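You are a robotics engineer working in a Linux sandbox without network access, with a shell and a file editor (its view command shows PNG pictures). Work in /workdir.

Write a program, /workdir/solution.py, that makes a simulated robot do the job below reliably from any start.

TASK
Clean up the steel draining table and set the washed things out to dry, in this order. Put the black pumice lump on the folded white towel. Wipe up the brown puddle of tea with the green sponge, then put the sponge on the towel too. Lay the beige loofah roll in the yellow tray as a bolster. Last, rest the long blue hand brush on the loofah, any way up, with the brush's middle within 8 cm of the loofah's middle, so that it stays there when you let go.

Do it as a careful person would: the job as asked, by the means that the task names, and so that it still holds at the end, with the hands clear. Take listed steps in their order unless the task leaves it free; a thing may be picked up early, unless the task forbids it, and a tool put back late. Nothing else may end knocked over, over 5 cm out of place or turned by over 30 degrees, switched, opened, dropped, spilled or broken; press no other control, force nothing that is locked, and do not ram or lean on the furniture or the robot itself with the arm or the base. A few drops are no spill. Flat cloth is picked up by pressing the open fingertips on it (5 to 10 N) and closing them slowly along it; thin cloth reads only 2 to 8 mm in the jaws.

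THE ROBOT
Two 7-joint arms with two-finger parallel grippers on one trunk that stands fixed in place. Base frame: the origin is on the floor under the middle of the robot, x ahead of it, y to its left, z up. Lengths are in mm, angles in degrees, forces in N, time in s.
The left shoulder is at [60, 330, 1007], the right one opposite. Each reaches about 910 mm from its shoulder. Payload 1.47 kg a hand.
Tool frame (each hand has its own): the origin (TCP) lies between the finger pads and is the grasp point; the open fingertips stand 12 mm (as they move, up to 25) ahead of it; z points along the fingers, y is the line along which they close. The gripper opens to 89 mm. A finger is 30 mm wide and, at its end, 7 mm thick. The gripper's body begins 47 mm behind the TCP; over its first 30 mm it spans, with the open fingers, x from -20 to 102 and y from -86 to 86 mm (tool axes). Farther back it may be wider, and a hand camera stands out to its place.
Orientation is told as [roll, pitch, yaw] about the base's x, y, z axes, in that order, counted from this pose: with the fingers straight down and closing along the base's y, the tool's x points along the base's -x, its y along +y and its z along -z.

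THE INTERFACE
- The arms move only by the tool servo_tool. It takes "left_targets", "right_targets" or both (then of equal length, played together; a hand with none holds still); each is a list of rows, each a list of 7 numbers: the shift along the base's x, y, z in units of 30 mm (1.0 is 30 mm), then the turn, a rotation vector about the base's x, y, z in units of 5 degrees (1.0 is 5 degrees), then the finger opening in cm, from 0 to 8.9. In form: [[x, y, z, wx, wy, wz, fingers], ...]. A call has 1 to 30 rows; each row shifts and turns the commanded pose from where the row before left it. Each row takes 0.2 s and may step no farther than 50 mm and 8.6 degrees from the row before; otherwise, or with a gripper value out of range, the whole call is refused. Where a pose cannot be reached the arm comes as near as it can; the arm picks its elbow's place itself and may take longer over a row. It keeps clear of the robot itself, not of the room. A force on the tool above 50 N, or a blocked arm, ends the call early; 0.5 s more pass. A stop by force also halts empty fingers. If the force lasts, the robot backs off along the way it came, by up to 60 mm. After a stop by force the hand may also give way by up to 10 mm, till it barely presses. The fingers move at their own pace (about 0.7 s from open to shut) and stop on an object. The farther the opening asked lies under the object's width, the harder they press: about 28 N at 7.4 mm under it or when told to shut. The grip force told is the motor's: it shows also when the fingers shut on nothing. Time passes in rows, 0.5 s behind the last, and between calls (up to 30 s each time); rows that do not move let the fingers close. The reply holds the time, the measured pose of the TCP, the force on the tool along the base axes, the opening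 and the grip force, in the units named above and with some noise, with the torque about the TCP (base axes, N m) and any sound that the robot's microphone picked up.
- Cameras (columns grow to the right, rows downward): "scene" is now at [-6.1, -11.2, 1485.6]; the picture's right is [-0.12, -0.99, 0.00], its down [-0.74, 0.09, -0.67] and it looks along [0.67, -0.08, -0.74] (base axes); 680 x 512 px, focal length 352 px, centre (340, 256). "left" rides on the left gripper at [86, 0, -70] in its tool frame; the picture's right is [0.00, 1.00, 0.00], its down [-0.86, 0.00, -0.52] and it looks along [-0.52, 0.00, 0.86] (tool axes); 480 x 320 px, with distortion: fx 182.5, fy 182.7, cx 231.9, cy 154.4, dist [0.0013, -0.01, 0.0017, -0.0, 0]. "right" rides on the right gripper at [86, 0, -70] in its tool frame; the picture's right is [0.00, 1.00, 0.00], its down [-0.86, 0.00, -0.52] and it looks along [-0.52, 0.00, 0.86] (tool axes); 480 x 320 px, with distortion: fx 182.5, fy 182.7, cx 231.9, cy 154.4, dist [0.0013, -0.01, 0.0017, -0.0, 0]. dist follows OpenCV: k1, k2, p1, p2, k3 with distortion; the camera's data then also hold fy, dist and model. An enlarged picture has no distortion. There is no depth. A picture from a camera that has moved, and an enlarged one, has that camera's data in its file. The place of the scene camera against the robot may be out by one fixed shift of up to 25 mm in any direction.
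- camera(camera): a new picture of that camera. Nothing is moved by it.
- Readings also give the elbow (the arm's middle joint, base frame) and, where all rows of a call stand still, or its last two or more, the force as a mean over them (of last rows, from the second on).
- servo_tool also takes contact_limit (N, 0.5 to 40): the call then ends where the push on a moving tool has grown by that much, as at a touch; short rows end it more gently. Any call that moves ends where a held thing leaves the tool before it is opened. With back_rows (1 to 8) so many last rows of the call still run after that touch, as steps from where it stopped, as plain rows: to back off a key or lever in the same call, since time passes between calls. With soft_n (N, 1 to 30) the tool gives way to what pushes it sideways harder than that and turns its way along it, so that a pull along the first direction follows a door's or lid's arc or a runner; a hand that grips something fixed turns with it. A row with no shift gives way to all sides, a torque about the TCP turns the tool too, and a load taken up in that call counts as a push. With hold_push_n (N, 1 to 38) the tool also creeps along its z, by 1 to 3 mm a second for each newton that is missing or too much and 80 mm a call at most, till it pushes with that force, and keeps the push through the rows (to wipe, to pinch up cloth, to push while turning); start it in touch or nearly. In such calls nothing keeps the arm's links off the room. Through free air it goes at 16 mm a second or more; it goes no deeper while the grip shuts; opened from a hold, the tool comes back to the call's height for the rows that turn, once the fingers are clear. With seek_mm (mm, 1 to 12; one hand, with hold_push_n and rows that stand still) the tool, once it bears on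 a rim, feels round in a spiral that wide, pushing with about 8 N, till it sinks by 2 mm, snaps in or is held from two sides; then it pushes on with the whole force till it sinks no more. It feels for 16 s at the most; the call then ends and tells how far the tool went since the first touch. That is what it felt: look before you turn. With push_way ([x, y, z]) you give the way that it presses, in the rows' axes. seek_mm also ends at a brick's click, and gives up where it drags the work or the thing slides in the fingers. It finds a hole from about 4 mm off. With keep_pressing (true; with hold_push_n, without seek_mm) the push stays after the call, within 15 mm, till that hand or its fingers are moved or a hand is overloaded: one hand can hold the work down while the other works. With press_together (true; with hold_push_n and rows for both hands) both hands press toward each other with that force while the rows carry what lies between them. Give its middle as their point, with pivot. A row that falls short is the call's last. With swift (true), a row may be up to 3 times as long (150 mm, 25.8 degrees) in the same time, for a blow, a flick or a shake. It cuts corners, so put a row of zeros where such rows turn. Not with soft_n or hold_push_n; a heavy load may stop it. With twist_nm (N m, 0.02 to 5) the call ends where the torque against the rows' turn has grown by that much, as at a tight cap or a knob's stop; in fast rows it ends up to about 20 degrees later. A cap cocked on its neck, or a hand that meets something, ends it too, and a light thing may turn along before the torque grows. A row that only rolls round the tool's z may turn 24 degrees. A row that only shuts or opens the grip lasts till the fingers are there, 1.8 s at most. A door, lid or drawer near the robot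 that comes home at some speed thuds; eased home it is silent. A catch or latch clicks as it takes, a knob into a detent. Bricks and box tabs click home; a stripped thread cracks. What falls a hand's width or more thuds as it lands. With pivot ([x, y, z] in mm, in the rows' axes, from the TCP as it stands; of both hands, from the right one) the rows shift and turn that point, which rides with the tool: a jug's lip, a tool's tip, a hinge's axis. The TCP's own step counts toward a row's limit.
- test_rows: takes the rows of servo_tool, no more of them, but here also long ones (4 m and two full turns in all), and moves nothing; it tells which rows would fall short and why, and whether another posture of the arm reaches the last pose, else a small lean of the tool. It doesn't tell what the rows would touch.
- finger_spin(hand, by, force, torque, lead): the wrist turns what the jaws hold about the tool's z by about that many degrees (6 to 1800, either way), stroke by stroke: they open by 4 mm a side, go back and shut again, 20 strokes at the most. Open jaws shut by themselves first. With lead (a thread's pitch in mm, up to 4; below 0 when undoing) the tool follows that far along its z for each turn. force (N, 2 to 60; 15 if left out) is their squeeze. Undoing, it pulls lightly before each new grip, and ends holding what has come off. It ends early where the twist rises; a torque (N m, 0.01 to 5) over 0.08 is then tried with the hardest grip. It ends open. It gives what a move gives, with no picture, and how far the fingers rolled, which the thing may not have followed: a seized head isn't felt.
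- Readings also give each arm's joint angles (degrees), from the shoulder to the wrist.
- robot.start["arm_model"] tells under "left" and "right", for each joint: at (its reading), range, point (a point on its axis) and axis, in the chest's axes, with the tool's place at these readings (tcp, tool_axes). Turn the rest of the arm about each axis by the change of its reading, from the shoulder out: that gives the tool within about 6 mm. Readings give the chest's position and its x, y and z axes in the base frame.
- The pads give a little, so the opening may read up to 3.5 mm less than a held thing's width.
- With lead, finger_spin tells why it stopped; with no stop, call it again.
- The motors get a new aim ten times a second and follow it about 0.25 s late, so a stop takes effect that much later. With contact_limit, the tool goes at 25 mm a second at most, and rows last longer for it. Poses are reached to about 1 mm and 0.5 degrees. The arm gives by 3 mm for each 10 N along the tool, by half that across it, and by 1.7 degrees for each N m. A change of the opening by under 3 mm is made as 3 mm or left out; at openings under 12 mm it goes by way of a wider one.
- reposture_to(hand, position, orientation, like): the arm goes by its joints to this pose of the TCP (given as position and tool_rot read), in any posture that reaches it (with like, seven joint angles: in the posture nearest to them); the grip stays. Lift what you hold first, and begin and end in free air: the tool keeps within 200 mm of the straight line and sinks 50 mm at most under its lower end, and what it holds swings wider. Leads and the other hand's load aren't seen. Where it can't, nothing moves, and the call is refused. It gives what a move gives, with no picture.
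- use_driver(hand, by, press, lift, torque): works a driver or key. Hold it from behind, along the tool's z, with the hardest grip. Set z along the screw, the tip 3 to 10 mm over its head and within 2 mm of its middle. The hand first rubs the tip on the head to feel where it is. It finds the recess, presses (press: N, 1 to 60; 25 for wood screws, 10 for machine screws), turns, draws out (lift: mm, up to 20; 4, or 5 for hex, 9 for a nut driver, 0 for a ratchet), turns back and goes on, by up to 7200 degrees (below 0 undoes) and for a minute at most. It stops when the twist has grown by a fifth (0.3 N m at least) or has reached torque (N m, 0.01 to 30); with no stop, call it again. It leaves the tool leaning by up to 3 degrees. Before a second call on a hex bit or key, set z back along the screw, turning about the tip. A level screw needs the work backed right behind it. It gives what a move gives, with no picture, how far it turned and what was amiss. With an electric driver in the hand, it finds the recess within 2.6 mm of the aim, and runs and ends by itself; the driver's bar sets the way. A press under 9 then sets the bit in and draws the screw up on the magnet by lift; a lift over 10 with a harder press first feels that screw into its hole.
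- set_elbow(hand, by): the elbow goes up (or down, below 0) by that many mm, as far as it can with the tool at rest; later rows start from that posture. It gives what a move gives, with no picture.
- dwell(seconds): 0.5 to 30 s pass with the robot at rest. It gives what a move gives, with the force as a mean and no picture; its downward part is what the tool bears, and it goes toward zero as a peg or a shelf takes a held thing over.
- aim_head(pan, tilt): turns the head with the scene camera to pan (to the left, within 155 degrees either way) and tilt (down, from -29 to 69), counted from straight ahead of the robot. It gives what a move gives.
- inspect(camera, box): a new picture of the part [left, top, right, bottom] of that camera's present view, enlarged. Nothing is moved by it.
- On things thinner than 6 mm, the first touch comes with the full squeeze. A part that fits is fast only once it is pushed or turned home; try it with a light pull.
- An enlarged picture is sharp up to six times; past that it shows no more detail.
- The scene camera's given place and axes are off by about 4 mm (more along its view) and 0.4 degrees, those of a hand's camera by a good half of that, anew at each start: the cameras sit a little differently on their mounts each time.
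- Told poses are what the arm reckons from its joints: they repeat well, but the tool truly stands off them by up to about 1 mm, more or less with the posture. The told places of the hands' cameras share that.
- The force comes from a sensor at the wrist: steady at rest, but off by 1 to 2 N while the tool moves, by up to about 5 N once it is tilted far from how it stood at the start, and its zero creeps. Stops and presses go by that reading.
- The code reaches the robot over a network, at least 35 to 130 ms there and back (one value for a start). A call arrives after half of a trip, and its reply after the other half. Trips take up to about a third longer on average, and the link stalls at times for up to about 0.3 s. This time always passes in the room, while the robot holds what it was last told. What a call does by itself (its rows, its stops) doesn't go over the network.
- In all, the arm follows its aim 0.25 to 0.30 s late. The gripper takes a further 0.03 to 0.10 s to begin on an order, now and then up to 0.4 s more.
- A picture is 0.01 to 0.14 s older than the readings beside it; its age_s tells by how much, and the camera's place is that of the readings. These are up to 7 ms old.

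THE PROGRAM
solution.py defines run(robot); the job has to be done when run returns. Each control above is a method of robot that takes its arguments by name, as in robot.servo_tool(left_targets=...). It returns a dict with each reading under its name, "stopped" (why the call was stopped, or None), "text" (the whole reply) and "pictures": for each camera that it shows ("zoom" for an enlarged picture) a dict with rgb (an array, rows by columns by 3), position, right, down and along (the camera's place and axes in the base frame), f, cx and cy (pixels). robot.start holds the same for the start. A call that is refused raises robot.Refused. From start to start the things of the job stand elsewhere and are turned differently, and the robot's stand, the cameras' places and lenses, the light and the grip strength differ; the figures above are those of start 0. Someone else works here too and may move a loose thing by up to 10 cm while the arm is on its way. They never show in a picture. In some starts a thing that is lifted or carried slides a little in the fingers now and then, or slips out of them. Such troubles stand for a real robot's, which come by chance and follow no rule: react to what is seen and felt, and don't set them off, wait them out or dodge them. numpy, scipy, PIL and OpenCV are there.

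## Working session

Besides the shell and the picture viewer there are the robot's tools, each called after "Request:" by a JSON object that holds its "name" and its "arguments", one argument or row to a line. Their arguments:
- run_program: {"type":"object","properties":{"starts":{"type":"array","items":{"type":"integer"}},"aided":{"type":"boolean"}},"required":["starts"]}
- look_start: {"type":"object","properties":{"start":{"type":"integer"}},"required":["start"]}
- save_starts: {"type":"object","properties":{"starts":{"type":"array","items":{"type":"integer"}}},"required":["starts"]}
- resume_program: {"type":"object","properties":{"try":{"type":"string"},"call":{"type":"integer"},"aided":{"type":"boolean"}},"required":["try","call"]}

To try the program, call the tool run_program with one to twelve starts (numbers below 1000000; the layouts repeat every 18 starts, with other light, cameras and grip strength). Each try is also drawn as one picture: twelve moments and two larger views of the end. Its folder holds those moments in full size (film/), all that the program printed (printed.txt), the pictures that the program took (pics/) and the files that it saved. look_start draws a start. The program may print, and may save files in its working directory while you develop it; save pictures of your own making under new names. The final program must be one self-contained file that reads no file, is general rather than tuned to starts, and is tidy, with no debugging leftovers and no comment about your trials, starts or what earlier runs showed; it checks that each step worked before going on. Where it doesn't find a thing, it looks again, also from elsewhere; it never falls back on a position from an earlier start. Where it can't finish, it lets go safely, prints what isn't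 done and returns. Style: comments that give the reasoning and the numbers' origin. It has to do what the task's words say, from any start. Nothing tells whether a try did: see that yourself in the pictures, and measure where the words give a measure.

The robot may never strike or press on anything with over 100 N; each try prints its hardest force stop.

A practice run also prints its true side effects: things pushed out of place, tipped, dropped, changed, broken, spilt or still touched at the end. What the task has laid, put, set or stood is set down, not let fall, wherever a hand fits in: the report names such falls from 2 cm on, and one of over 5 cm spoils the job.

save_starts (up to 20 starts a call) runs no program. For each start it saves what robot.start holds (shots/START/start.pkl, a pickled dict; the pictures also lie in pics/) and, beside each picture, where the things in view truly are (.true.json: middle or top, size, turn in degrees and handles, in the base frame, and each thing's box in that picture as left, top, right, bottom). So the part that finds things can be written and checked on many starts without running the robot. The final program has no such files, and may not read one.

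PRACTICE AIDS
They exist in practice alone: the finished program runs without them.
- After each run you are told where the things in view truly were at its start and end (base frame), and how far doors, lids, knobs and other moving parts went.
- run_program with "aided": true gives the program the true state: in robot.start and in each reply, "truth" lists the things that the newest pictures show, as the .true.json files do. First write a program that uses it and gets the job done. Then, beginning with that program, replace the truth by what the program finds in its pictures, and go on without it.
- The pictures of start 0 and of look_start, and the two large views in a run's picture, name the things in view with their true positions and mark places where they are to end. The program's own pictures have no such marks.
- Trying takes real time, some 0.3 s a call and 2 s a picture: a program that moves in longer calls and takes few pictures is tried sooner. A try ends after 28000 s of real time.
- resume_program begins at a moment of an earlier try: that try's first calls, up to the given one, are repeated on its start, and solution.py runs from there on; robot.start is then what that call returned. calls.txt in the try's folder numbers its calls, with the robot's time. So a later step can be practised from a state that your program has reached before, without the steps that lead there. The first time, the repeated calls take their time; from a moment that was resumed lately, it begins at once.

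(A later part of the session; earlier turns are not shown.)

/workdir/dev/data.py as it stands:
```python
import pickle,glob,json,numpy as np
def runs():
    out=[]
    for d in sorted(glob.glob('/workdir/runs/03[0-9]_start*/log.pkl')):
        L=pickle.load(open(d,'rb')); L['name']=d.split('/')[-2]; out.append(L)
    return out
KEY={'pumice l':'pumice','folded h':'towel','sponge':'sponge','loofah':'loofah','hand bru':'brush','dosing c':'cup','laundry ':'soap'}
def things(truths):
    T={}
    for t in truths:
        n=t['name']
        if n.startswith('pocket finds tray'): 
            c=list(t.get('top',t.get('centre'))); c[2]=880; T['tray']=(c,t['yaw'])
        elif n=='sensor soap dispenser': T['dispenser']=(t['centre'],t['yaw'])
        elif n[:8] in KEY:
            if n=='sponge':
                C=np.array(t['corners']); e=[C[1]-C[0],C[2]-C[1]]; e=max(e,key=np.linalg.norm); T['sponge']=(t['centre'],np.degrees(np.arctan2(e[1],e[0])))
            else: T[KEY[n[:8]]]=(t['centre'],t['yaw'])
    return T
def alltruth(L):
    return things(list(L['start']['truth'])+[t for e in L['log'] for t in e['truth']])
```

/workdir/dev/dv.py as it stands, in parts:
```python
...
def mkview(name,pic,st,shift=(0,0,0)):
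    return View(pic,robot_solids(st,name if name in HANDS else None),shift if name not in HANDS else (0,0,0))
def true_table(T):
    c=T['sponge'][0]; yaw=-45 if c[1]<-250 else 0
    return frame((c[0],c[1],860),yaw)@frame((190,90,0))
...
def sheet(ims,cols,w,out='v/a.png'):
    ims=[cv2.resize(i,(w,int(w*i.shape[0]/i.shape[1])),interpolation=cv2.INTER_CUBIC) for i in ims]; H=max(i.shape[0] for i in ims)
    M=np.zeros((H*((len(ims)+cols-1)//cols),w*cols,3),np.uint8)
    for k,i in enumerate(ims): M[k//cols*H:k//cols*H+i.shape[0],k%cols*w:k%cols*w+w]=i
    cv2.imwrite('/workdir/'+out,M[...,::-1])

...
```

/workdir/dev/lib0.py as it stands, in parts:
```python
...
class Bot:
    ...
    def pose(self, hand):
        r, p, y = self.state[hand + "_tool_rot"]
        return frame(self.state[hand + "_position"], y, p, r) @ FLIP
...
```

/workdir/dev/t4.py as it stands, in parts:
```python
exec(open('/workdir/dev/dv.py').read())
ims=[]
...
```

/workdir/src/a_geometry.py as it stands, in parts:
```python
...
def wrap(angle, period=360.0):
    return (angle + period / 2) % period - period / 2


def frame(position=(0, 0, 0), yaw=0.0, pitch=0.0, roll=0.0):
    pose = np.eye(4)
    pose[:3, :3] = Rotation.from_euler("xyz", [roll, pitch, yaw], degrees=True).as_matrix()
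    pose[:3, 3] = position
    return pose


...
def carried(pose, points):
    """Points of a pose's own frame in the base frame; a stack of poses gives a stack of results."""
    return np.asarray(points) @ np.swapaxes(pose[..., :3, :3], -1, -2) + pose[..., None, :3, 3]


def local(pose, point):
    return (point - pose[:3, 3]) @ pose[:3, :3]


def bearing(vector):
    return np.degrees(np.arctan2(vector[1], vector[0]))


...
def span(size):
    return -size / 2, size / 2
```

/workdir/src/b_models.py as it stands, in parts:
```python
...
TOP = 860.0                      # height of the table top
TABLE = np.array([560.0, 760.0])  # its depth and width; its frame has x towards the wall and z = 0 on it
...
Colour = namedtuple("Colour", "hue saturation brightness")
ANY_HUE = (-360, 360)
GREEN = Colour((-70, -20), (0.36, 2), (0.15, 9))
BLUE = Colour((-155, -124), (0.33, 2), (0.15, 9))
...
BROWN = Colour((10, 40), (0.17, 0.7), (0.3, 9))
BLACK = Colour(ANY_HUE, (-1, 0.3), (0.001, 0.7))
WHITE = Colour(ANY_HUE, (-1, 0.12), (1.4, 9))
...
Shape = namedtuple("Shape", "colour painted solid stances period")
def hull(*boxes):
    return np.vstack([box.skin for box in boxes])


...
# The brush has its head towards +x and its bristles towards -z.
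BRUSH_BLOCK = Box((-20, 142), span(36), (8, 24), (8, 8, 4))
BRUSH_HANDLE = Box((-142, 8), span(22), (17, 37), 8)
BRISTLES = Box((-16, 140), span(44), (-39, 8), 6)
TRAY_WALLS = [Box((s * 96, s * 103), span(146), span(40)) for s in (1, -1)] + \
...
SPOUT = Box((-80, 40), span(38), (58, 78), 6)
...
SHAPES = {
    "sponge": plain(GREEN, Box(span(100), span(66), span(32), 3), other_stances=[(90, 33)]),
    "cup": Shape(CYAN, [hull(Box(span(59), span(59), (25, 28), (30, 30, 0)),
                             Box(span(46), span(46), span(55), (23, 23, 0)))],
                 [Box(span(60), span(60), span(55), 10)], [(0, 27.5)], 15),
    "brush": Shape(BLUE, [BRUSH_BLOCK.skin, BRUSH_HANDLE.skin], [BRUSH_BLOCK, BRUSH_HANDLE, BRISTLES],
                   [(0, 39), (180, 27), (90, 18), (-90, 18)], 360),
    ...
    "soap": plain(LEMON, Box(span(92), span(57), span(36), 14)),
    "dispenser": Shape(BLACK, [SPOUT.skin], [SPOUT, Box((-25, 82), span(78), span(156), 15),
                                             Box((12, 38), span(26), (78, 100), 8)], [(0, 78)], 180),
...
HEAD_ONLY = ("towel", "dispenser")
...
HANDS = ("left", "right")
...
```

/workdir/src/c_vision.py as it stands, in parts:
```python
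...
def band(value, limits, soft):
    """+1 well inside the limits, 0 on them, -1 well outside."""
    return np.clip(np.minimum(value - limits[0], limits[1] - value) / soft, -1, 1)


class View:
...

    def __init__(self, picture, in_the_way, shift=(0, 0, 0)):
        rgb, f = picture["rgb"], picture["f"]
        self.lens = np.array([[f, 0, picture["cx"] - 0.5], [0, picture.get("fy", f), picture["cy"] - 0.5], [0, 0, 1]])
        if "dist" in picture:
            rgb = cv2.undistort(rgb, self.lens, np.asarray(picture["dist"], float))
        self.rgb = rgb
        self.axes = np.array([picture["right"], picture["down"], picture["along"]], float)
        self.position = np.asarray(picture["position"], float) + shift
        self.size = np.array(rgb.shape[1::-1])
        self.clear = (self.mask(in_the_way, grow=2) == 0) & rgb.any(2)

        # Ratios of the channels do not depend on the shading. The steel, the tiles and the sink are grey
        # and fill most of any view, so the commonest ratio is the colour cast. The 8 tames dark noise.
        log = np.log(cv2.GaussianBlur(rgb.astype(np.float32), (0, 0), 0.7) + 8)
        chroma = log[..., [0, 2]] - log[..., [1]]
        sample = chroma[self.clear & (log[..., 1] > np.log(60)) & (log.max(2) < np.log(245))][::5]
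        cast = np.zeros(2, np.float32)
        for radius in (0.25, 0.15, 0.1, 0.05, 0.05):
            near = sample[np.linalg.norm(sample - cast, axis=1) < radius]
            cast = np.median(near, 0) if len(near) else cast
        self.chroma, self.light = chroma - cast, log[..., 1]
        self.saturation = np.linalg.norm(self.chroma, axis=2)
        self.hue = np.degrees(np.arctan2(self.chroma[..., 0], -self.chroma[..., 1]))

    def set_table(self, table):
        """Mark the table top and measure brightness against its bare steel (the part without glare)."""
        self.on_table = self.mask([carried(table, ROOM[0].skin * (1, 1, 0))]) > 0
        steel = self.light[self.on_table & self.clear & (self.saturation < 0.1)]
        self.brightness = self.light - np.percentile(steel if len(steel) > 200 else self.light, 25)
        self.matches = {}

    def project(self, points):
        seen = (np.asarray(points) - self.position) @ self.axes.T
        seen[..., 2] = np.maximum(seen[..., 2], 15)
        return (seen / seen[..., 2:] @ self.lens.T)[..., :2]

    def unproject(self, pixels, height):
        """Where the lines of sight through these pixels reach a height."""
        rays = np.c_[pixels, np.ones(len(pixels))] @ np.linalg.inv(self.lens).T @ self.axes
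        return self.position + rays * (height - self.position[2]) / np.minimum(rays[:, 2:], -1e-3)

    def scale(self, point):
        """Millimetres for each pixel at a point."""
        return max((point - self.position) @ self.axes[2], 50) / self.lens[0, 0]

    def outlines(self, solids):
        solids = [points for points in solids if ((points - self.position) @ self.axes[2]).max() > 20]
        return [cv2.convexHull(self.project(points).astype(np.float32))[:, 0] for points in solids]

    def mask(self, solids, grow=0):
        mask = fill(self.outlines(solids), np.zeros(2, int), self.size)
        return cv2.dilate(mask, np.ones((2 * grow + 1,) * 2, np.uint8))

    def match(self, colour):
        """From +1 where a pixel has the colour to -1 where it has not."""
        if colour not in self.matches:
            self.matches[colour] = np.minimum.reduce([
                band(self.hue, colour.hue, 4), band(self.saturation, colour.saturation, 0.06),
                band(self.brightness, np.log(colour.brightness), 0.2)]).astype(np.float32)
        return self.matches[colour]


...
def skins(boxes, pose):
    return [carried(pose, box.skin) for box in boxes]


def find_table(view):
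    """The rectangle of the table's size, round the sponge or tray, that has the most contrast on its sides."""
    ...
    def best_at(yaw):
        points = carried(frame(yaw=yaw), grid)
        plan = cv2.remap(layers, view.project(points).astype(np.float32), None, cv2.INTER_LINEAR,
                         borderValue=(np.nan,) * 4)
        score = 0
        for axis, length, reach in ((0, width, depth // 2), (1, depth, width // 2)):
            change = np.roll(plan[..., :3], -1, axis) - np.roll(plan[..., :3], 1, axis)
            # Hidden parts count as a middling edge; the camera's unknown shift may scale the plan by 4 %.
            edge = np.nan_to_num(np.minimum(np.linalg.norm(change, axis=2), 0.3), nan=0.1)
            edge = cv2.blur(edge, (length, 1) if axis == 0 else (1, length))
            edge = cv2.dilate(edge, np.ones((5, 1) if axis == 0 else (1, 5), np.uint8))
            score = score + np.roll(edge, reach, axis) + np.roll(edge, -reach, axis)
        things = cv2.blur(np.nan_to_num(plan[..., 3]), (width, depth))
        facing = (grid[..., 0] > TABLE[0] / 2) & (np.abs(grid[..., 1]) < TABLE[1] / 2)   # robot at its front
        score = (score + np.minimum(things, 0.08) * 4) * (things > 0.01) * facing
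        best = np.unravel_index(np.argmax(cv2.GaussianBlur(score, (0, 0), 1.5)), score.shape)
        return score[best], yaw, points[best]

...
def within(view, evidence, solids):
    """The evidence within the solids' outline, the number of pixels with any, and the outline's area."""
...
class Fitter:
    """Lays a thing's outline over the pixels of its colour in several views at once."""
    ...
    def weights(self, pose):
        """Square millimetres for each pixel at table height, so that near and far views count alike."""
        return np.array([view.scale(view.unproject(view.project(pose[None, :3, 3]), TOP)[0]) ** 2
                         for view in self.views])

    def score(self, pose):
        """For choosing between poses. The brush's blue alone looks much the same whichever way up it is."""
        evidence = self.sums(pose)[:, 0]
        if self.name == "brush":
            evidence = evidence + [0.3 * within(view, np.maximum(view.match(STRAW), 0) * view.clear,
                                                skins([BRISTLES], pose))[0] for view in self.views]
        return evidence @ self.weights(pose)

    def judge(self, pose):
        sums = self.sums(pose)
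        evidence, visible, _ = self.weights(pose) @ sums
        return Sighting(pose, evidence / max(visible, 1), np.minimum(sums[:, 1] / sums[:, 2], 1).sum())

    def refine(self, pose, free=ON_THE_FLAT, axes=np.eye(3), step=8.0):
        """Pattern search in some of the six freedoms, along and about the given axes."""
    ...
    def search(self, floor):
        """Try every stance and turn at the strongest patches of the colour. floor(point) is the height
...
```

View /workdir/v/a.png

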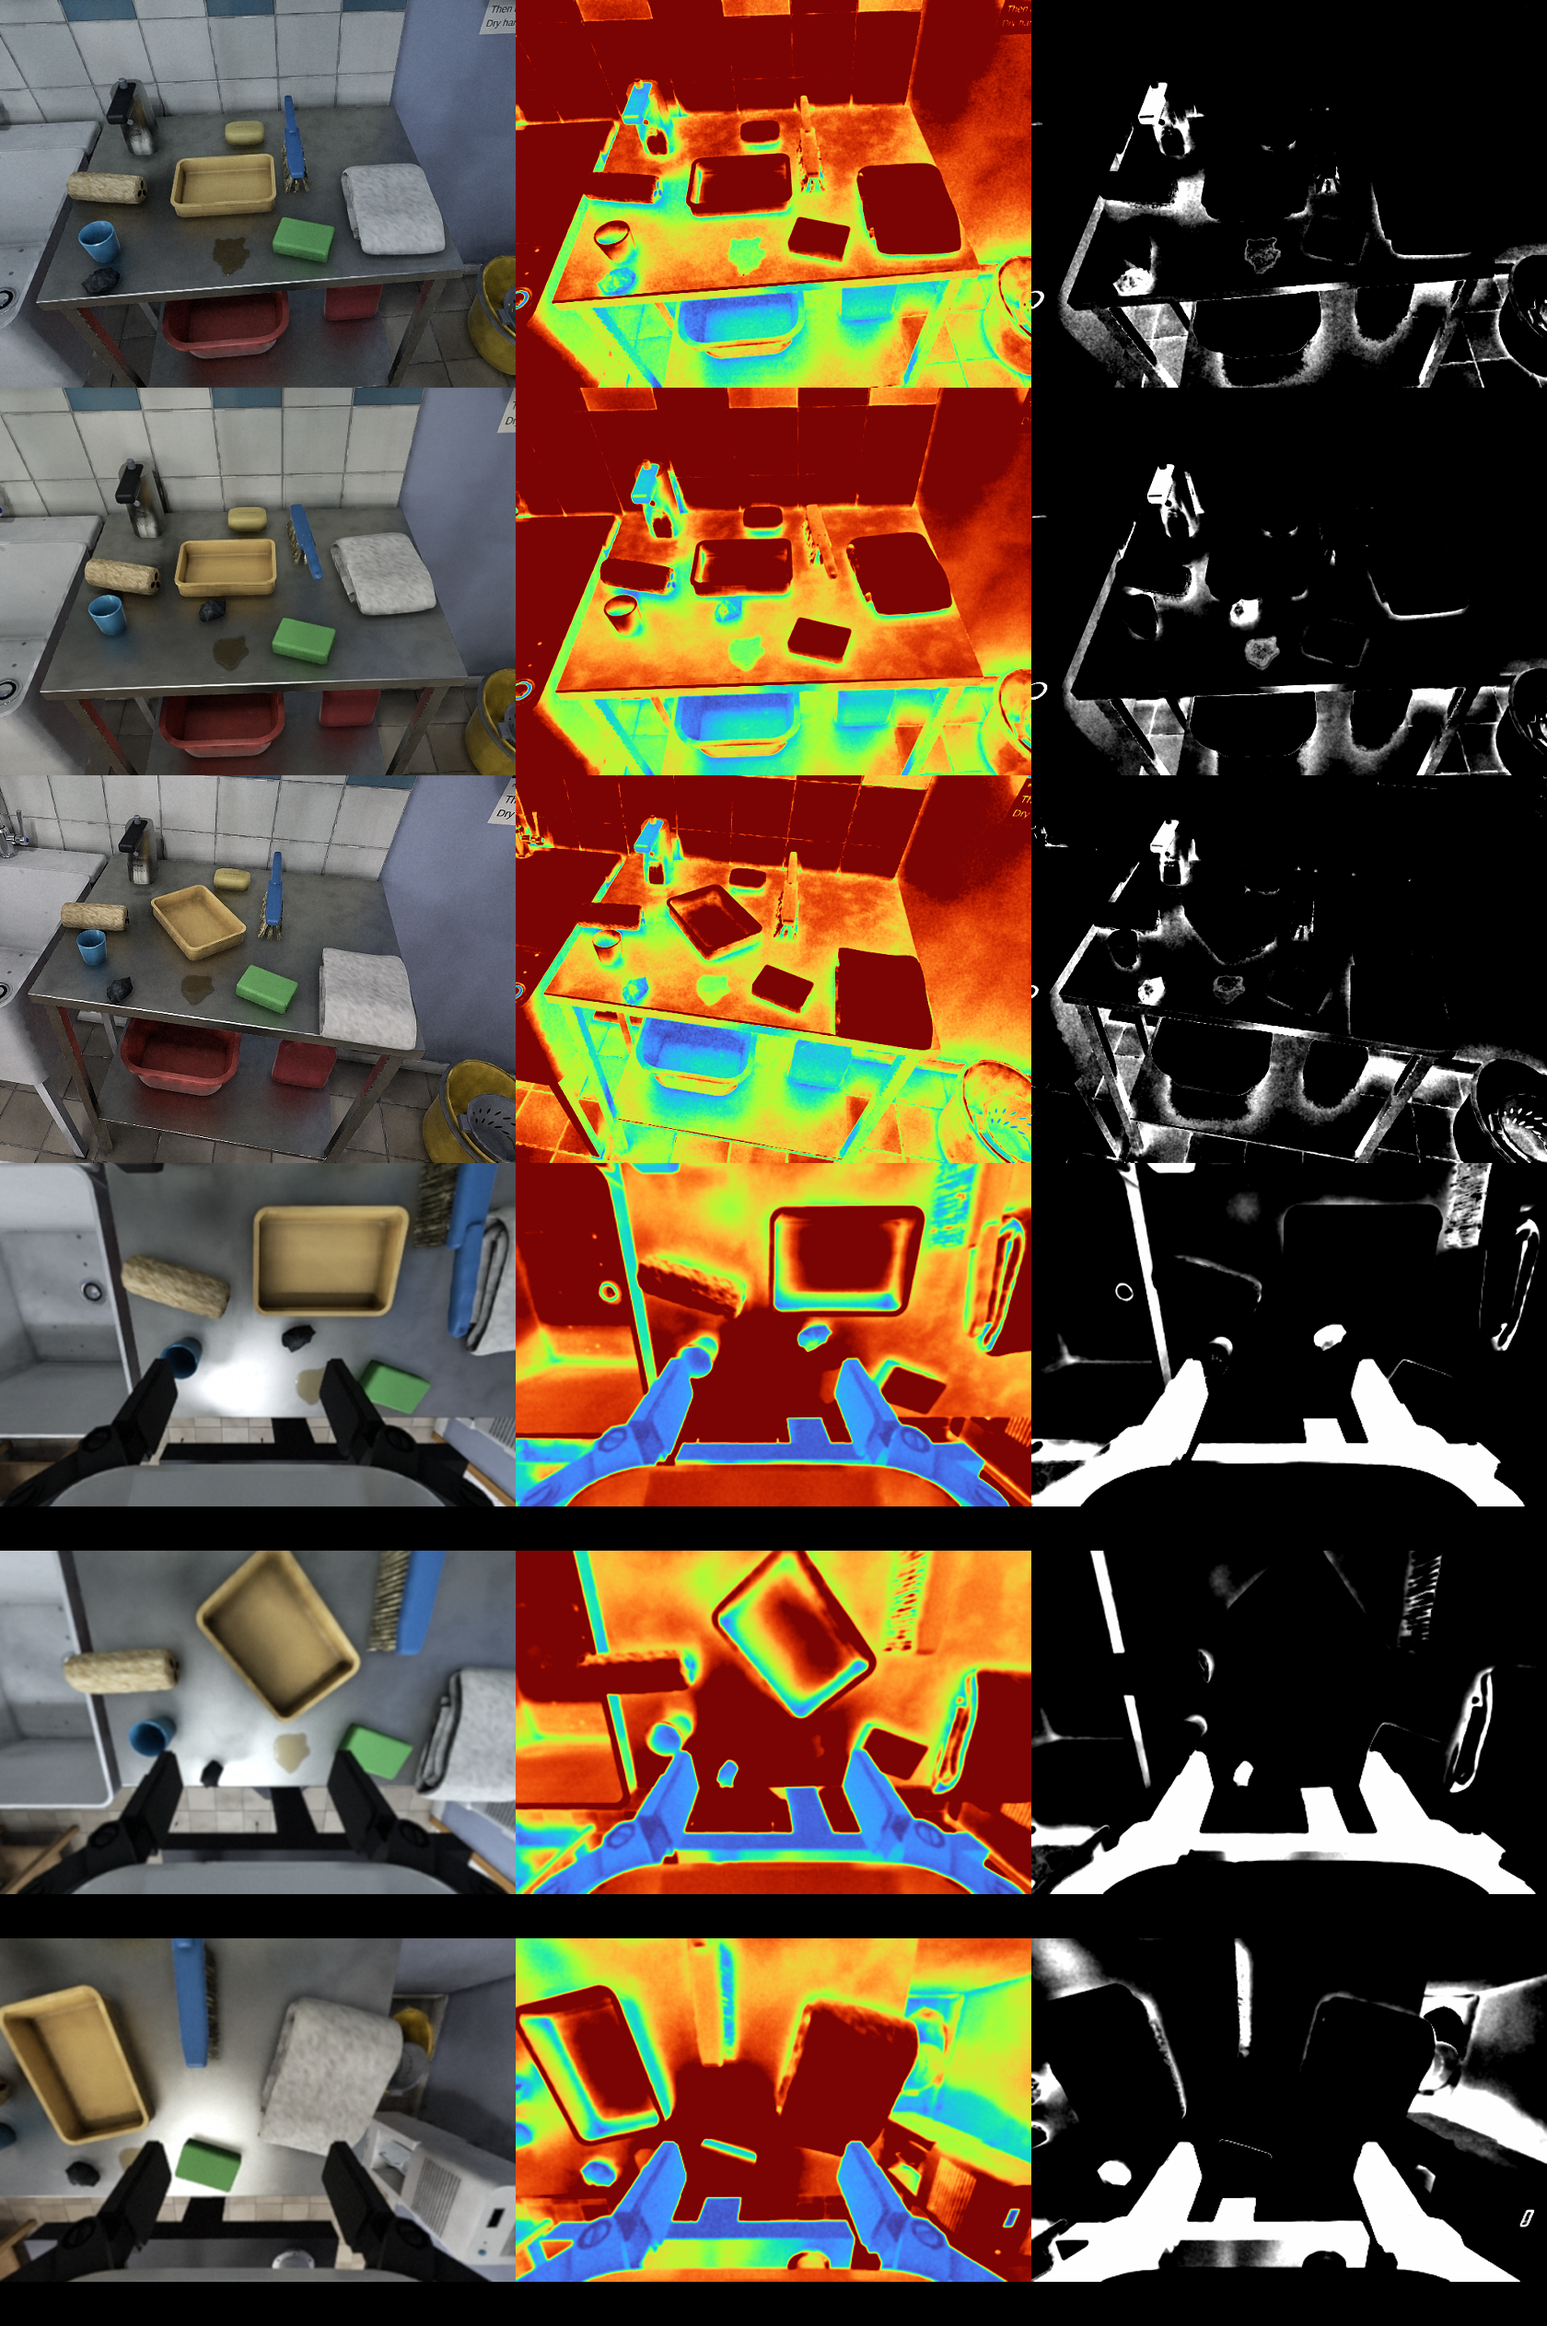

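```bash
cd /workdir && python - <<'E'
s=open('src/c_vision.py').read()
s=s.replace("self.hue = np.degrees(np.arctan2(self.chroma[..., 0], -self.chroma[..., 1]))","self.hue = wrap(np.degrees(np.arctan2(self.chroma[..., 0], -self.chroma[..., 1])) + 90) - 90")
s=s.replace("""                band(self.hue, colour.hue, 4), band(self.saturation, colour.saturation, 0.06),""","""                band(self.hue, colour.hue, 1.7 / (self.saturation + 0.01)),    # pale colours have a vague hue
                band(self.saturation, colour.saturation, 0.06),""")
s=s.replace("# Hidden parts","# Hidden parts")
s+='''def camera_shift(camera, pairs):
    """The shift of the head's camera that brings the places where it sees things on to those where the
    hands' cameras see them. Raising the camera draws every place towards it."""
    rows, gaps = [], []
    for by_head, by_hand in pairs:
        sight = by_head - camera
        rows.append(np.c_[np.eye(2), -sight[:2] / sight[2]])
        gaps.append((by_hand - by_head)[:2])
    rows, gaps, trust = np.array(rows), np.array(gaps), np.ones(len(pairs))
    for _ in range(10):     # a pair is good to about 4 mm; one that is far off has been moved or mistaken
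        weighted = rows * trust[:, None, None]
        shift = np.linalg.solve(np.einsum("nij,nik->jk", weighted, rows) + np.eye(3) * (4 / 15) ** 2,
                                np.einsum("nij,ni->j", weighted, gaps))
        trust = 1 / (1 + (np.linalg.norm(rows @ shift - gaps, axis=1) / 6) ** 2)
    return shift, int((trust > 0.3).sum())


'''
open('src/c_vision.py','w').write(s)
s=open('src/b_models.py').read()
s=s.replace("ANY_HUE = (-360, 360)\n","").replace("BLACK = Colour(ANY_HUE, (-1, 0.3), (0.001, 0.7))","BLACK = Colour((-215, -55), (-1, 0.3), (0.001, 0.75))    # bluish, unlike the shadows between the things\nSOOT = Colour((-999, 999), (-1, 0.3), (0.001, 0.7))").replace("Colour(ANY_HUE,","Colour((-999, 999),").replace('"dispenser": Shape(BLACK','"dispenser": Shape(SOOT')
open('src/b_models.py','w').write(s)
s=open('dev/dv.py').read()
s+='''
def true_shift(v,T):
    pairs=[]
    for n in ('sponge','cup','tray','loofah'):
        if n in T:
            r=Fitter(n,[v],{}).refine(frame(T[n][0],T[n][1]),step=16); pairs.append((r.pose[:3,3],np.array(T[n][0])))
    return camera_shift(v.position,pairs)[0]
def crop(v,c,mm,sol=None,px=240):
    uv=v.project(c); r=mm/v.scale(np.array(c)); k=px/2/r
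    M=np.array([[k,0,px/2-k*uv[0]],[0,k,px/2-k*uv[1]]]); im=cv2.warpAffine(v.rgb,M,(px,px),flags=cv2.INTER_CUBIC)
    if sol is not None:
        for o in v.outlines(sol): cv2.polylines(im,[np.round(((o-uv)*k+px/2)*16).astype(np.int32)],True,(255,0,0),1,cv2.LINE_AA,4)
    return im
np.set_printoptions(suppress=True,linewidth=200)
'''
open('dev/dv.py','w').write(s)
E
cat > dev/t5.py <<'E'
exec(open('/workdir/dev/dv.py').read())
V=[]
for L in data.runs():
    T=data.alltruth(L); W=true_table(T)
    for e in L['log'][1:]:
        if L['name']<'031' and (e['name']!='zoom' or L['name'][-2:]=='28'): continue
        v=mkview(e['name'],e['pic'],e['state']); v.set_table(W)
        if e['name']=='zoom':
            s=true_shift(v,T); v.position+=s; v.set_table(W)
            P=frame(*T['pumice']); m=v.mask([carried(P,SHAPES['pumice'].painted[0]*.6)])>0
            print(L['name'],s.round(1),'pumice',np.median(v.chroma[m],0).round(2),np.exp(np.percentile(v.brightness[m],[10,50,90])).round(2))
        P=frame(*T['brush']); f=Fitter('brush',[v],{})
        if f.judge(P).seen>.5: V.append([v,f,P])
def model(p):
    return [hull(Box((p[0],p[1]),span(p[2]),(p[3],p[4]),(6,6,4)),Box((p[0],142),span(p[5]),(p[3],p[4]),(6,6,4))), hull(Box((p[6],p[6]+16),span(p[7]),(p[8],p[9]),8),Box((-142,-126),span(p[10]),(p[11],p[12]),8))]
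p=np.array([-20,90,36,8,24,28,-8,22,17,33,20,19,37.])
def total(p):
    M=model(p); return sum(within(v,f.evidence[0],[carried(P,m) for m in M])[0]*f.weights(P)[0] for v,f,P in V)
for it in range(3):
    SHAPES['brush'].painted[:]=model(p)
    for x in V: x[2]=x[1].refine(x[2],step=4).pose
    best=total(p)
    for st in (4,2,2,1,1):
        for i in range(len(p)):
            for s in(1,-1):
                q=p.copy(); q[i]+=s*st; t=total(q)
                if t>best: p,best=q,t
    print(p,best,np.mean([f.judge(P).fit for v,f,P in V]))
sheet([crop(v,P[:3,3]+[0,0,10],150,[carried(P,m) for m in model(p)]+skins([BRISTLES],P),480) for v,f,P in V[:2]+V[4:9]+V[-1:]],4,480)
E
python dev/t5.py
```

```text
030_start18 [-3.8 -7.  -4.6] pumice [-0.08  0.07] [0.33 0.51 0.73]
030_start19 [ -2.4  -9.2 -12. ] pumice [-0.06  0.08] [0.33 0.41 0.55]
030_start20 [ -5.5  -4.  -10.1] pumice [-0.06  0.07] [0.43 0.56 0.71]
030_start21 [-15.4  -1.9 -13.8] pumice [-0.07  0.08] [0.42 0.55 0.71]
030_start22 [-4.7  7.1 -8.8] pumice [-0.06  0.07] [0.43 0.55 0.69]
031_start23 [-0.7 -7.5 -6.6] pumice [-0.08  0.07] [0.38 0.54 0.68]
031_start24 [ -1.1   0.3 -10.8] pumice [-0.07  0.08] [0.42 0.57 0.84]
031_start25 [ -3.4   6.2 -16.3] pumice [-0.07  0.08] [0.37 0.59 0.81]
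031_start26 [ 0.7 -2.1 -5.2] pumice [-0.08  0.09] [0.41 0.55 0.7 ]
031_start27 [-4.1 12.5 -8.5] pumice [-0.08  0.09] [0.42 0.57 0.73]
031_start29 [ 0.1 -1.1 -4.7] pumice [-0.05  0.07] [0.46 0.6  0.72]
031_start30 [ 0.1  1.7 -4.9] pumice [-0.07  0.06] [0.39 0.51 0.65]
031_start31 [ -1.2  -8.3 -17.5] pumice [-0.09  0.09] [0.45 0.59 0.73]
031_start46 [-2.5 -2.8 -9.4] pumice [-0.05  0.04] [0.35 0.58 0.79]
[-17.  92.  32.   9.  24.  26.  -6.  22.  14.  32.  16.  20.  37.] 143777.9822184698 0.7660818365598885
[-17.  92.  32.   9.  24.  26.  -6.  22.  13.  32.  16.  20.  37.] 145669.7363373871 0.9300786595593499
[-17.  92.  32.   9.  24.  26.  -6.  22.  13.  32.  16.  21.  37.] 145746.36521426126 0.9292922463060185
```

View /workdir/v/a.png

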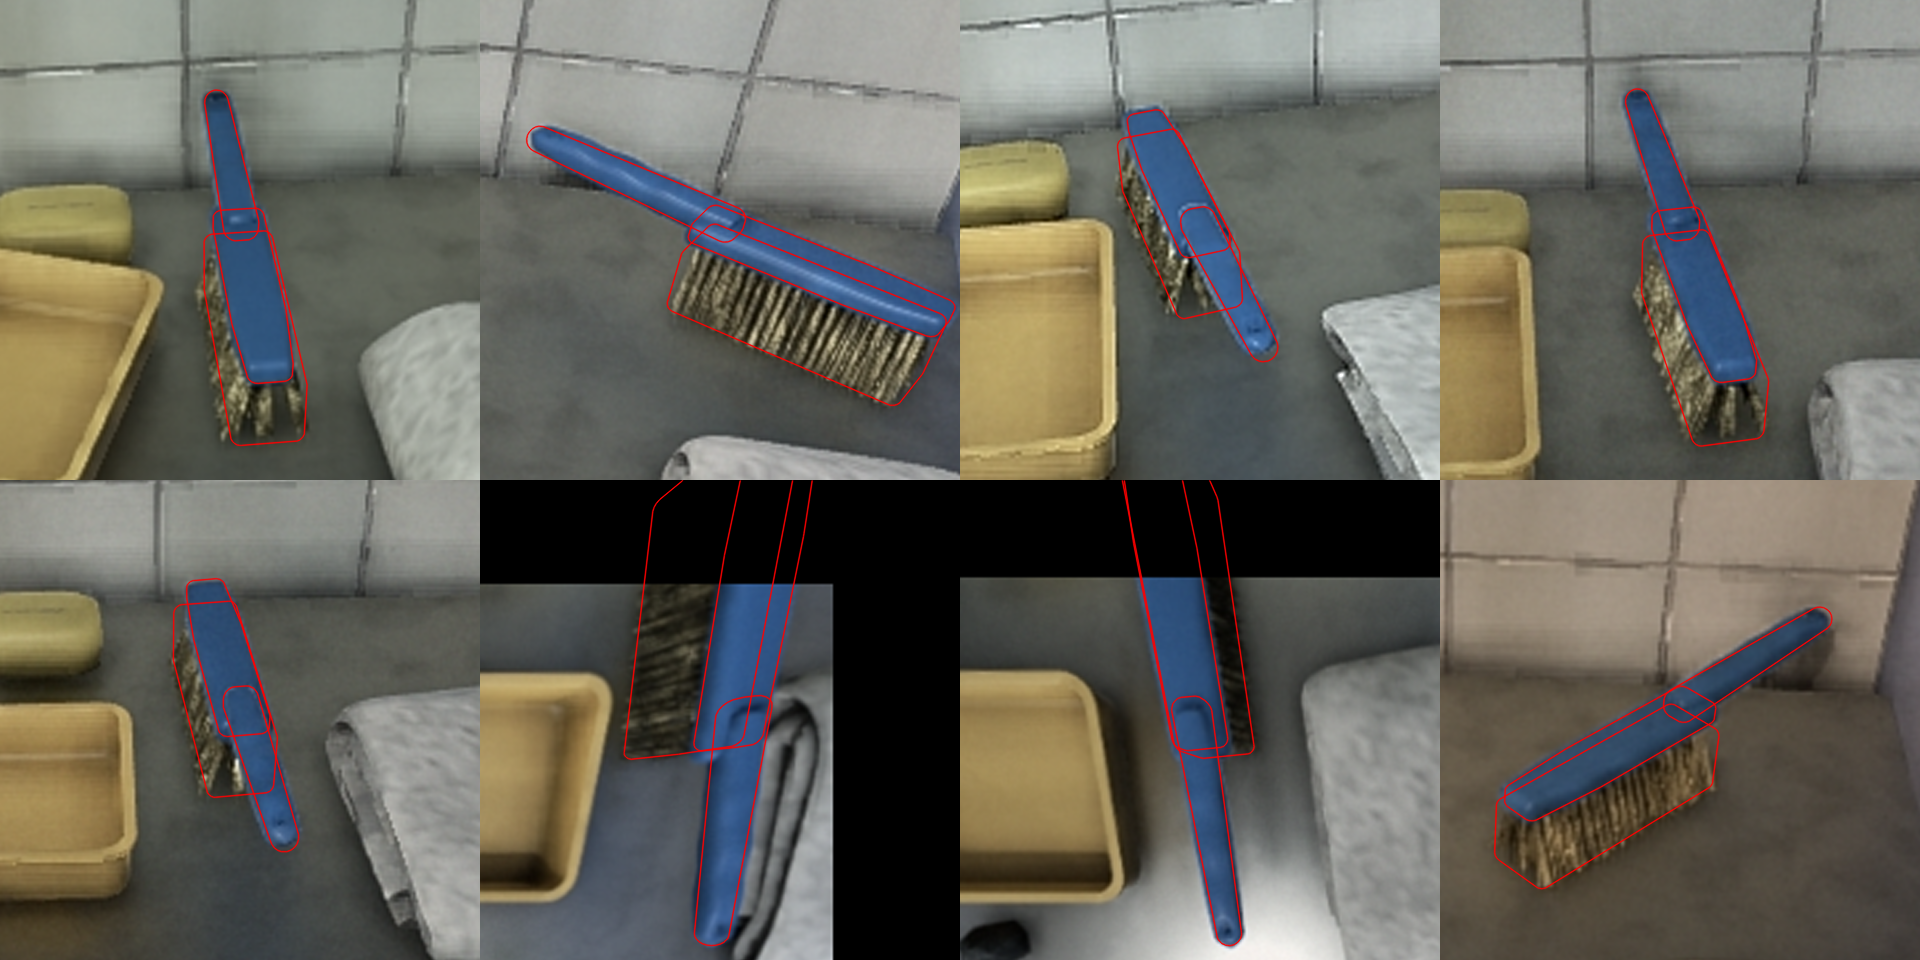

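```bash
cd /workdir && python - <<'E'
s=open('src/b_models.py').read()
a=s.index("BRUSH_BLOCK = "); b=s.index("BRISTLES = ")
s=s[:a]+'''BRUSH_BLUE = [hull(Box((-18, 92), span(33), (9, 24), (6, 6, 4)), Box((-18, 142), span(26), (9, 24), (6, 6, 4))),
              hull(Box((-6, 10), span(22), (14, 32), 8), Box((-142, -126), span(17), (21, 37), 8))]
BRUSH_BLOCK = Box((-20, 142), span(36), (8, 24), 4)
BRUSH_HANDLE = Box((-142, 8), span(22), (15, 37), 8)
'''+s[b:]
s=s.replace("[BRUSH_BLOCK.skin, BRUSH_HANDLE.skin]","BRUSH_BLUE").replace("BLACK = Colour((-215, -55), (-1, 0.3), (0.001, 0.75))","BLACK = Colour((-215, -55), (-1, 0.3), (0.001, 0.85))")
open('src/b_models.py','w').write(s)
E
cat > src/d_world.py <<'E'
class World:
    """Where the table and the things are believed to be."""

    def __init__(self, table):
        self.table = table
        self.poses = {}
        self.fresh = set()       # the things that the latest look confirmed

    def on_table(self, point, margin=0.0):
        return (np.abs(local(self.table, point)[:2]) < TABLE / 2 - margin).all()

    def over(self, name, point, margin=0.0):
        """Whether a point lies within the footprint of the towel or the tray."""
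        half = np.abs(SHAPES[name].painted[0]).max(0)[:2]
        return name in self.poses and (np.abs(local(self.poses[name], point)[:2]) < half - margin).all()

    def floor(self, name, point):
        """The height of what the named thing would lie on at a point, or None off the table."""
        if name not in ("towel", "tray", "dispenser"):
            if self.over("towel", point, 10):
                return TOP + 54
            if self.over("tray", point, 10):
                return TOP + 4
        return TOP if self.on_table(point, -15) else None

    def update(self, views, held=()):
        """Follow each thing from where it was, and search the whole table for it too: it may have been moved."""
        self.fresh = set()
        for name in SHAPES:
            usable = [view for view in views if view.from_head or name not in HEAD_ONLY]
            if name in held or not usable:
                continue
            fitter = Fitter(name, usable, self.poses)
            best = fitter.search(lambda point: self.floor(name, point))
            if name in self.poses:
                there = fitter.judge(self.poses[name])
                followed = fitter.refine(self.poses[name])
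                # Where the old place is hidden, only a thing in plain view proves that it has moved.
                hidden = there.seen < 0.5 and there.fit > -0.5
                if best is None or (hidden and (best.fit < 0.75 or best.seen < 0.9)) \
                        or fitter.score(best.pose) < 1.08 * fitter.score(followed.pose):
                    best = followed
            if best is not None and best.fit > 0.45 and best.seen > 0.4:
                self.poses[name] = self.facing_the_room(best.pose) if name == "dispenser" else best.pose
                self.fresh.add(name)

    def facing_the_room(self, pose):
        """The spout looks the same from both ends; the dispenser's body is at the end by the wall."""
        if pose[:3, 0] @ self.table[:3, 0] > 0:
            return pose
        return pose @ frame(SPOUT.middle * (2, 2, 0), 180)

    def tea(self, view):
        """Points on the table top, 2 mm apart, that the view shows as wet, and the share of the table it shows.

        The steel mirrors the yellow things in the same brown, but softly; tea has a sharp edge.
        """
        cell = 2.0
        steps = [np.arange(-size / 2 + 8, size / 2 - 8, cell) for size in TABLE]
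        grid = carried(self.table, np.stack(np.meshgrid(*steps, [0.0], indexing="ij"), -1)[:, :, 0])
        covered = view.mask([points for name, pose in self.poses.items()
                             for points in skins(SHAPES[name].solid, pose)], grow=3) > 0
        warmth = view.chroma[..., 0] - view.chroma[..., 1]
        layers = np.dstack([warmth, view.match(BROWN), view.clear & ~covered]).astype(np.float32)
        plan = cv2.remap(layers, view.project(grid).astype(np.float32), None, cv2.INTER_LINEAR)
        bare = plan[..., 2] > 0.99
        warmth = cv2.GaussianBlur(plan[..., 0], (0, 0), 0.7)
        # An opening with a disc wider than any puddle leaves the mirror images and takes the tea away.
        disc = cv2.getStructuringElement(cv2.MORPH_ELLIPSE, (51, 51))
        rise = warmth - cv2.morphologyEx(np.where(bare, warmth, 0.7).astype(np.float32), cv2.MORPH_OPEN, disc)
        slope = cv2.morphologyEx(warmth, cv2.MORPH_GRADIENT, np.ones((3, 3), np.uint8))
        return grid, bare, warmth, rise, slope, plan[..., 1]


E
python - <<'E'
s=open('/workdir/src/c_vision.py').read()
s=s.replace("    def __init__(self, picture, in_the_way, shift=(0, 0, 0)):\n","    def __init__(self, picture, in_the_way, from_head, shift=(0, 0, 0)):\n        self.from_head = from_head\n")
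open('/workdir/src/c_vision.py','w').write(s)
s=open('/workdir/dev/dv.py').read()
s=s.replace("[abc]_","[abcd]_").replace("else None),shift if","else None),name not in HANDS,shift if")
open('/workdir/dev/dv.py','w').write(s)
E
cat > dev/t6.py <<'E'
exec(open('/workdir/dev/dv.py').read())
import time
ims=[]
def errs(w,T):
    out=[]
    for n in SHAPES:
        if n not in w.poses: out.append(n[:3]+' MISSING'); continue
        if n in T:
            P=w.poses[n]; d=P[:3,3]-T[n][0]; dy=wrap(bearing(P[:3,0])-T[n][1]-(90 if n=='dispenser' else 0),SHAPES[n].period)
            out.append('%s(%.0f,%.0f,%.0f)'%(n[:3]+('' if P[2,2]>.9 else '!')+('' if n in w.fresh else '?'),d[0],d[1],dy if n!='cup' else 0))
    return ' '.join(out)
for L in data.runs():
    if L['name']<'031': continue
    T=data.alltruth(L); W=true_table(T); t=time.time()
    F,s=find_table(mkview('scene',L['log'][0]['pic'],L['log'][0]['state']))
    V=[mkview(e['name'],e['pic'],e['state']) for e in L['log'][1:]]
    for v in V: v.set_table(F)
    w=World(F); w.update(V[:1]); pairs=[]
    for v in V[1:]:
        for n in ('sponge','cup','tray','loofah','brush'):
            if n in w.poses:
                r=Fitter(n,[v],w.poses).refine(w.poses[n],step=16)
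                if r.fit>.6 and r.seen>.7: pairs.append((w.poses[n][:3,3],r.pose[:3,3]))
    sh,n=camera_shift(V[0].position,pairs); ts=true_shift(V[0],T)
    F[:3,3]=(lambda uv:(V[0].position.__iadd__(sh),V[0].unproject(uv,TOP)[0])[1])(V[0].project(F[None,:3,3]))
    for v in V: v.set_table(F)
    w=World(F); w.update(V[:1]); print(L['name'],sh.round(),ts.round(),n,len(pairs),local(W,F[:3,3])[:2].round(),'\n  ',errs(w,T))
    w.update(V); print('  ',errs(w,T),'%.1f'%(time.time()-t))
    grid,bare,warmth,rise,slope,br=w.tea(V[0])
    cm=lambda x,k:cv2.applyColorMap(np.clip(x*k*255,0,255).astype(np.uint8),cv2.COLORMAP_TURBO)[::-1,::-1,::-1]*bare[::-1,::-1,None].astype(np.uint8)
    if L['name'][-2:] in('24','29','31','46'): ims+=[cm(warmth,1.5),cm(rise,2.5),cm(slope,5),cm(br,1)]
sheet(ims,4,480)
E
python dev/t6.py
```

```text
031_start23 [-8. -7.  1.] [-1. -8. -7.] 3 4 [3. 5.] 
   spo(1,-3,-1) cup(0,6,0) bru(3,-1,0) tra(-5,1,-0) soa MISSING dis(8,5,1) tow(-6,-3,-1) loo(6,4,0) pum(-20,13,-24)
   spo(-2,2,-1) cup(-2,5,0) bru(0,-1,-0) tra(-1,1,-1) soa MISSING dis(8,5,1) tow(-6,-3,-1) loo(-0,1,-1) pum(-3,3,-3) 4.2
031_start24 [  4.   4. -12.] [ -1.   0. -11.] 4 4 [7. 3.] 
   spo(5,4,-2) cup(7,3,0) bru(-2,2,-0) tra(-1,3,1) soa(2,1,-1) dis(4,-1,1) tow(-2,0,-3) loo(7,3,2) pum(-1,1,24)
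   spo(3,5,1) cup(3,3,0) bru(-2,2,-1) tra(1,3,0) soa(2,1,-1) dis(3,-1,1) tow(-2,0,-3) loo(4,1,1) pum?(-1,1,24) 4.8
031_start25 [  1.   2. -20.] [ -3.   6. -16.] 4 4 [-4. -2.] 
   spo(-1,-4,-2) cup(-1,-8,0) bru(-5,-4,0) tra(-5,-5,-2) soa(-2,-3,0) dis(-3,-9,1) tow(-6,2,0) loo(4,-6,2) pum(-2,-8,2)
   spo(0,-4,-1) cup(-1,-8,0) bru(1,-4,0) tra(1,-4,0) soa(-2,-3,0) dis(-3,-9,1) tow(-6,2,0) loo(-1,-7,1) pum(0,-8,3) 4.5
031_start26 [ 2. -0. -5.] [ 1. -2. -5.] 4 4 [0. 6.] 
   spo(3,2,-1) cup(1,3,0) bru(3,2,-0) tra(-1,3,-0) soa(5,2,3) dis(5,3,1) tow(-2,-1,-3) loo(5,2,3) pum(0,3,-3)
   spo(2,2,1) cup(1,4,0) bru(2,2,-0) tra(1,3,-1) soa(5,2,3) dis(5,3,1) tow(-2,-1,-3) loo(2,2,0) pum(2,1,-12) 4.4
031_start27 [-2. 13. -5.] [-4. 12. -8.] 4 4 [2. 0.] 
   spo(3,-1,-1) cup(7,2,0) bru(2,-3,-1) tra(-0,-1,-1) soa(12,-3,4) dis(9,-3,0) tow(-4,-3,-5) loo(10,1,-2) pum(0,0,-2)
   spo(3,1,1) cup(5,2,0) bru(3,-2,-1) tra(1,-0,0) soa(12,-3,4) dis(9,-3,0) tow(-4,-3,-5) loo(3,-0,0) pum(5,-2,7) 4.5
031_start29 [-3.  1.  0.] [ 0. -1. -5.] 4 5 [1. 9.] 
   spo(1,1,-2) cup(1,4,0) bru(-1,3,-0) tra(-7,2,-1) soa(3,3,0) dis(2,2,1) tow(-6,1,-2) loo(5,5,3) pum(0,5,-13)
   spo(1,1,1) cup?(1,4,0) bru(2,3,-0) tra(1,4,1) soa(3,3,0) dis(2,2,1) tow(-6,1,-2) loo(2,4,1) pum(2,1,-13) 4.5
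031_start30 [ 2.  1. -6.] [ 0.  2. -5.] 4 5 [0. 3.] 
   spo(3,-2,-2) cup(3,-1,0) bru(2,-1,0) tra(-10,0,1) soa(10,-0,-3) dis(-2,-1,3) tow(7,0,-2) loo(4,1,2) pum(-2,-6,1)
   spo(-0,-1,-2) cup?(3,-1,0) bru(2,-1,0) tra(-2,-2,-1) soa(-1,0,-3) dis(-2,-1,3) tow(7,0,-2) loo(1,-2,-0) pum(4,-8,30) 4.2
031_start31 [  2.  -7. -16.] [ -1.  -8. -18.] 3 4 [ 6. -2.] 
   spo(5,2,-2) cup(4,1,0) bru(4,-0,-0) tra(4,2,1) soa(11,1,1) dis(10,2,1) tow(-2,-1,-3) loo(10,3,1) pum(2,-5,-25)
   spo(1,2,-2) cup(4,2,0) bru(3,-0,-0) tra(1,2,0) soa(1,2,-6) dis(9,2,1) tow(-2,-1,-3) loo(2,1,-0) pum(8,-4,-27) 4.4
031_start46 [-7. -0. -3.] [-2. -3. -9.] 2 3 [1. 4.] 
   spo(-0,-2,0) cup(0,1,0) bru(2,-3,1) tra(-5,7,-3) soa(6,-4,5) tow(5,-1,-0) loo(10,0,0) pum(-2,1,5)
   spo(-1,0,-2) cup(1,1,0) bru(0,-3,1) tra(1,0,-1) soa(6,-4,5) tow(5,-1,-0) loo(10,2,0) pum(-2,1,7) 3.8
```

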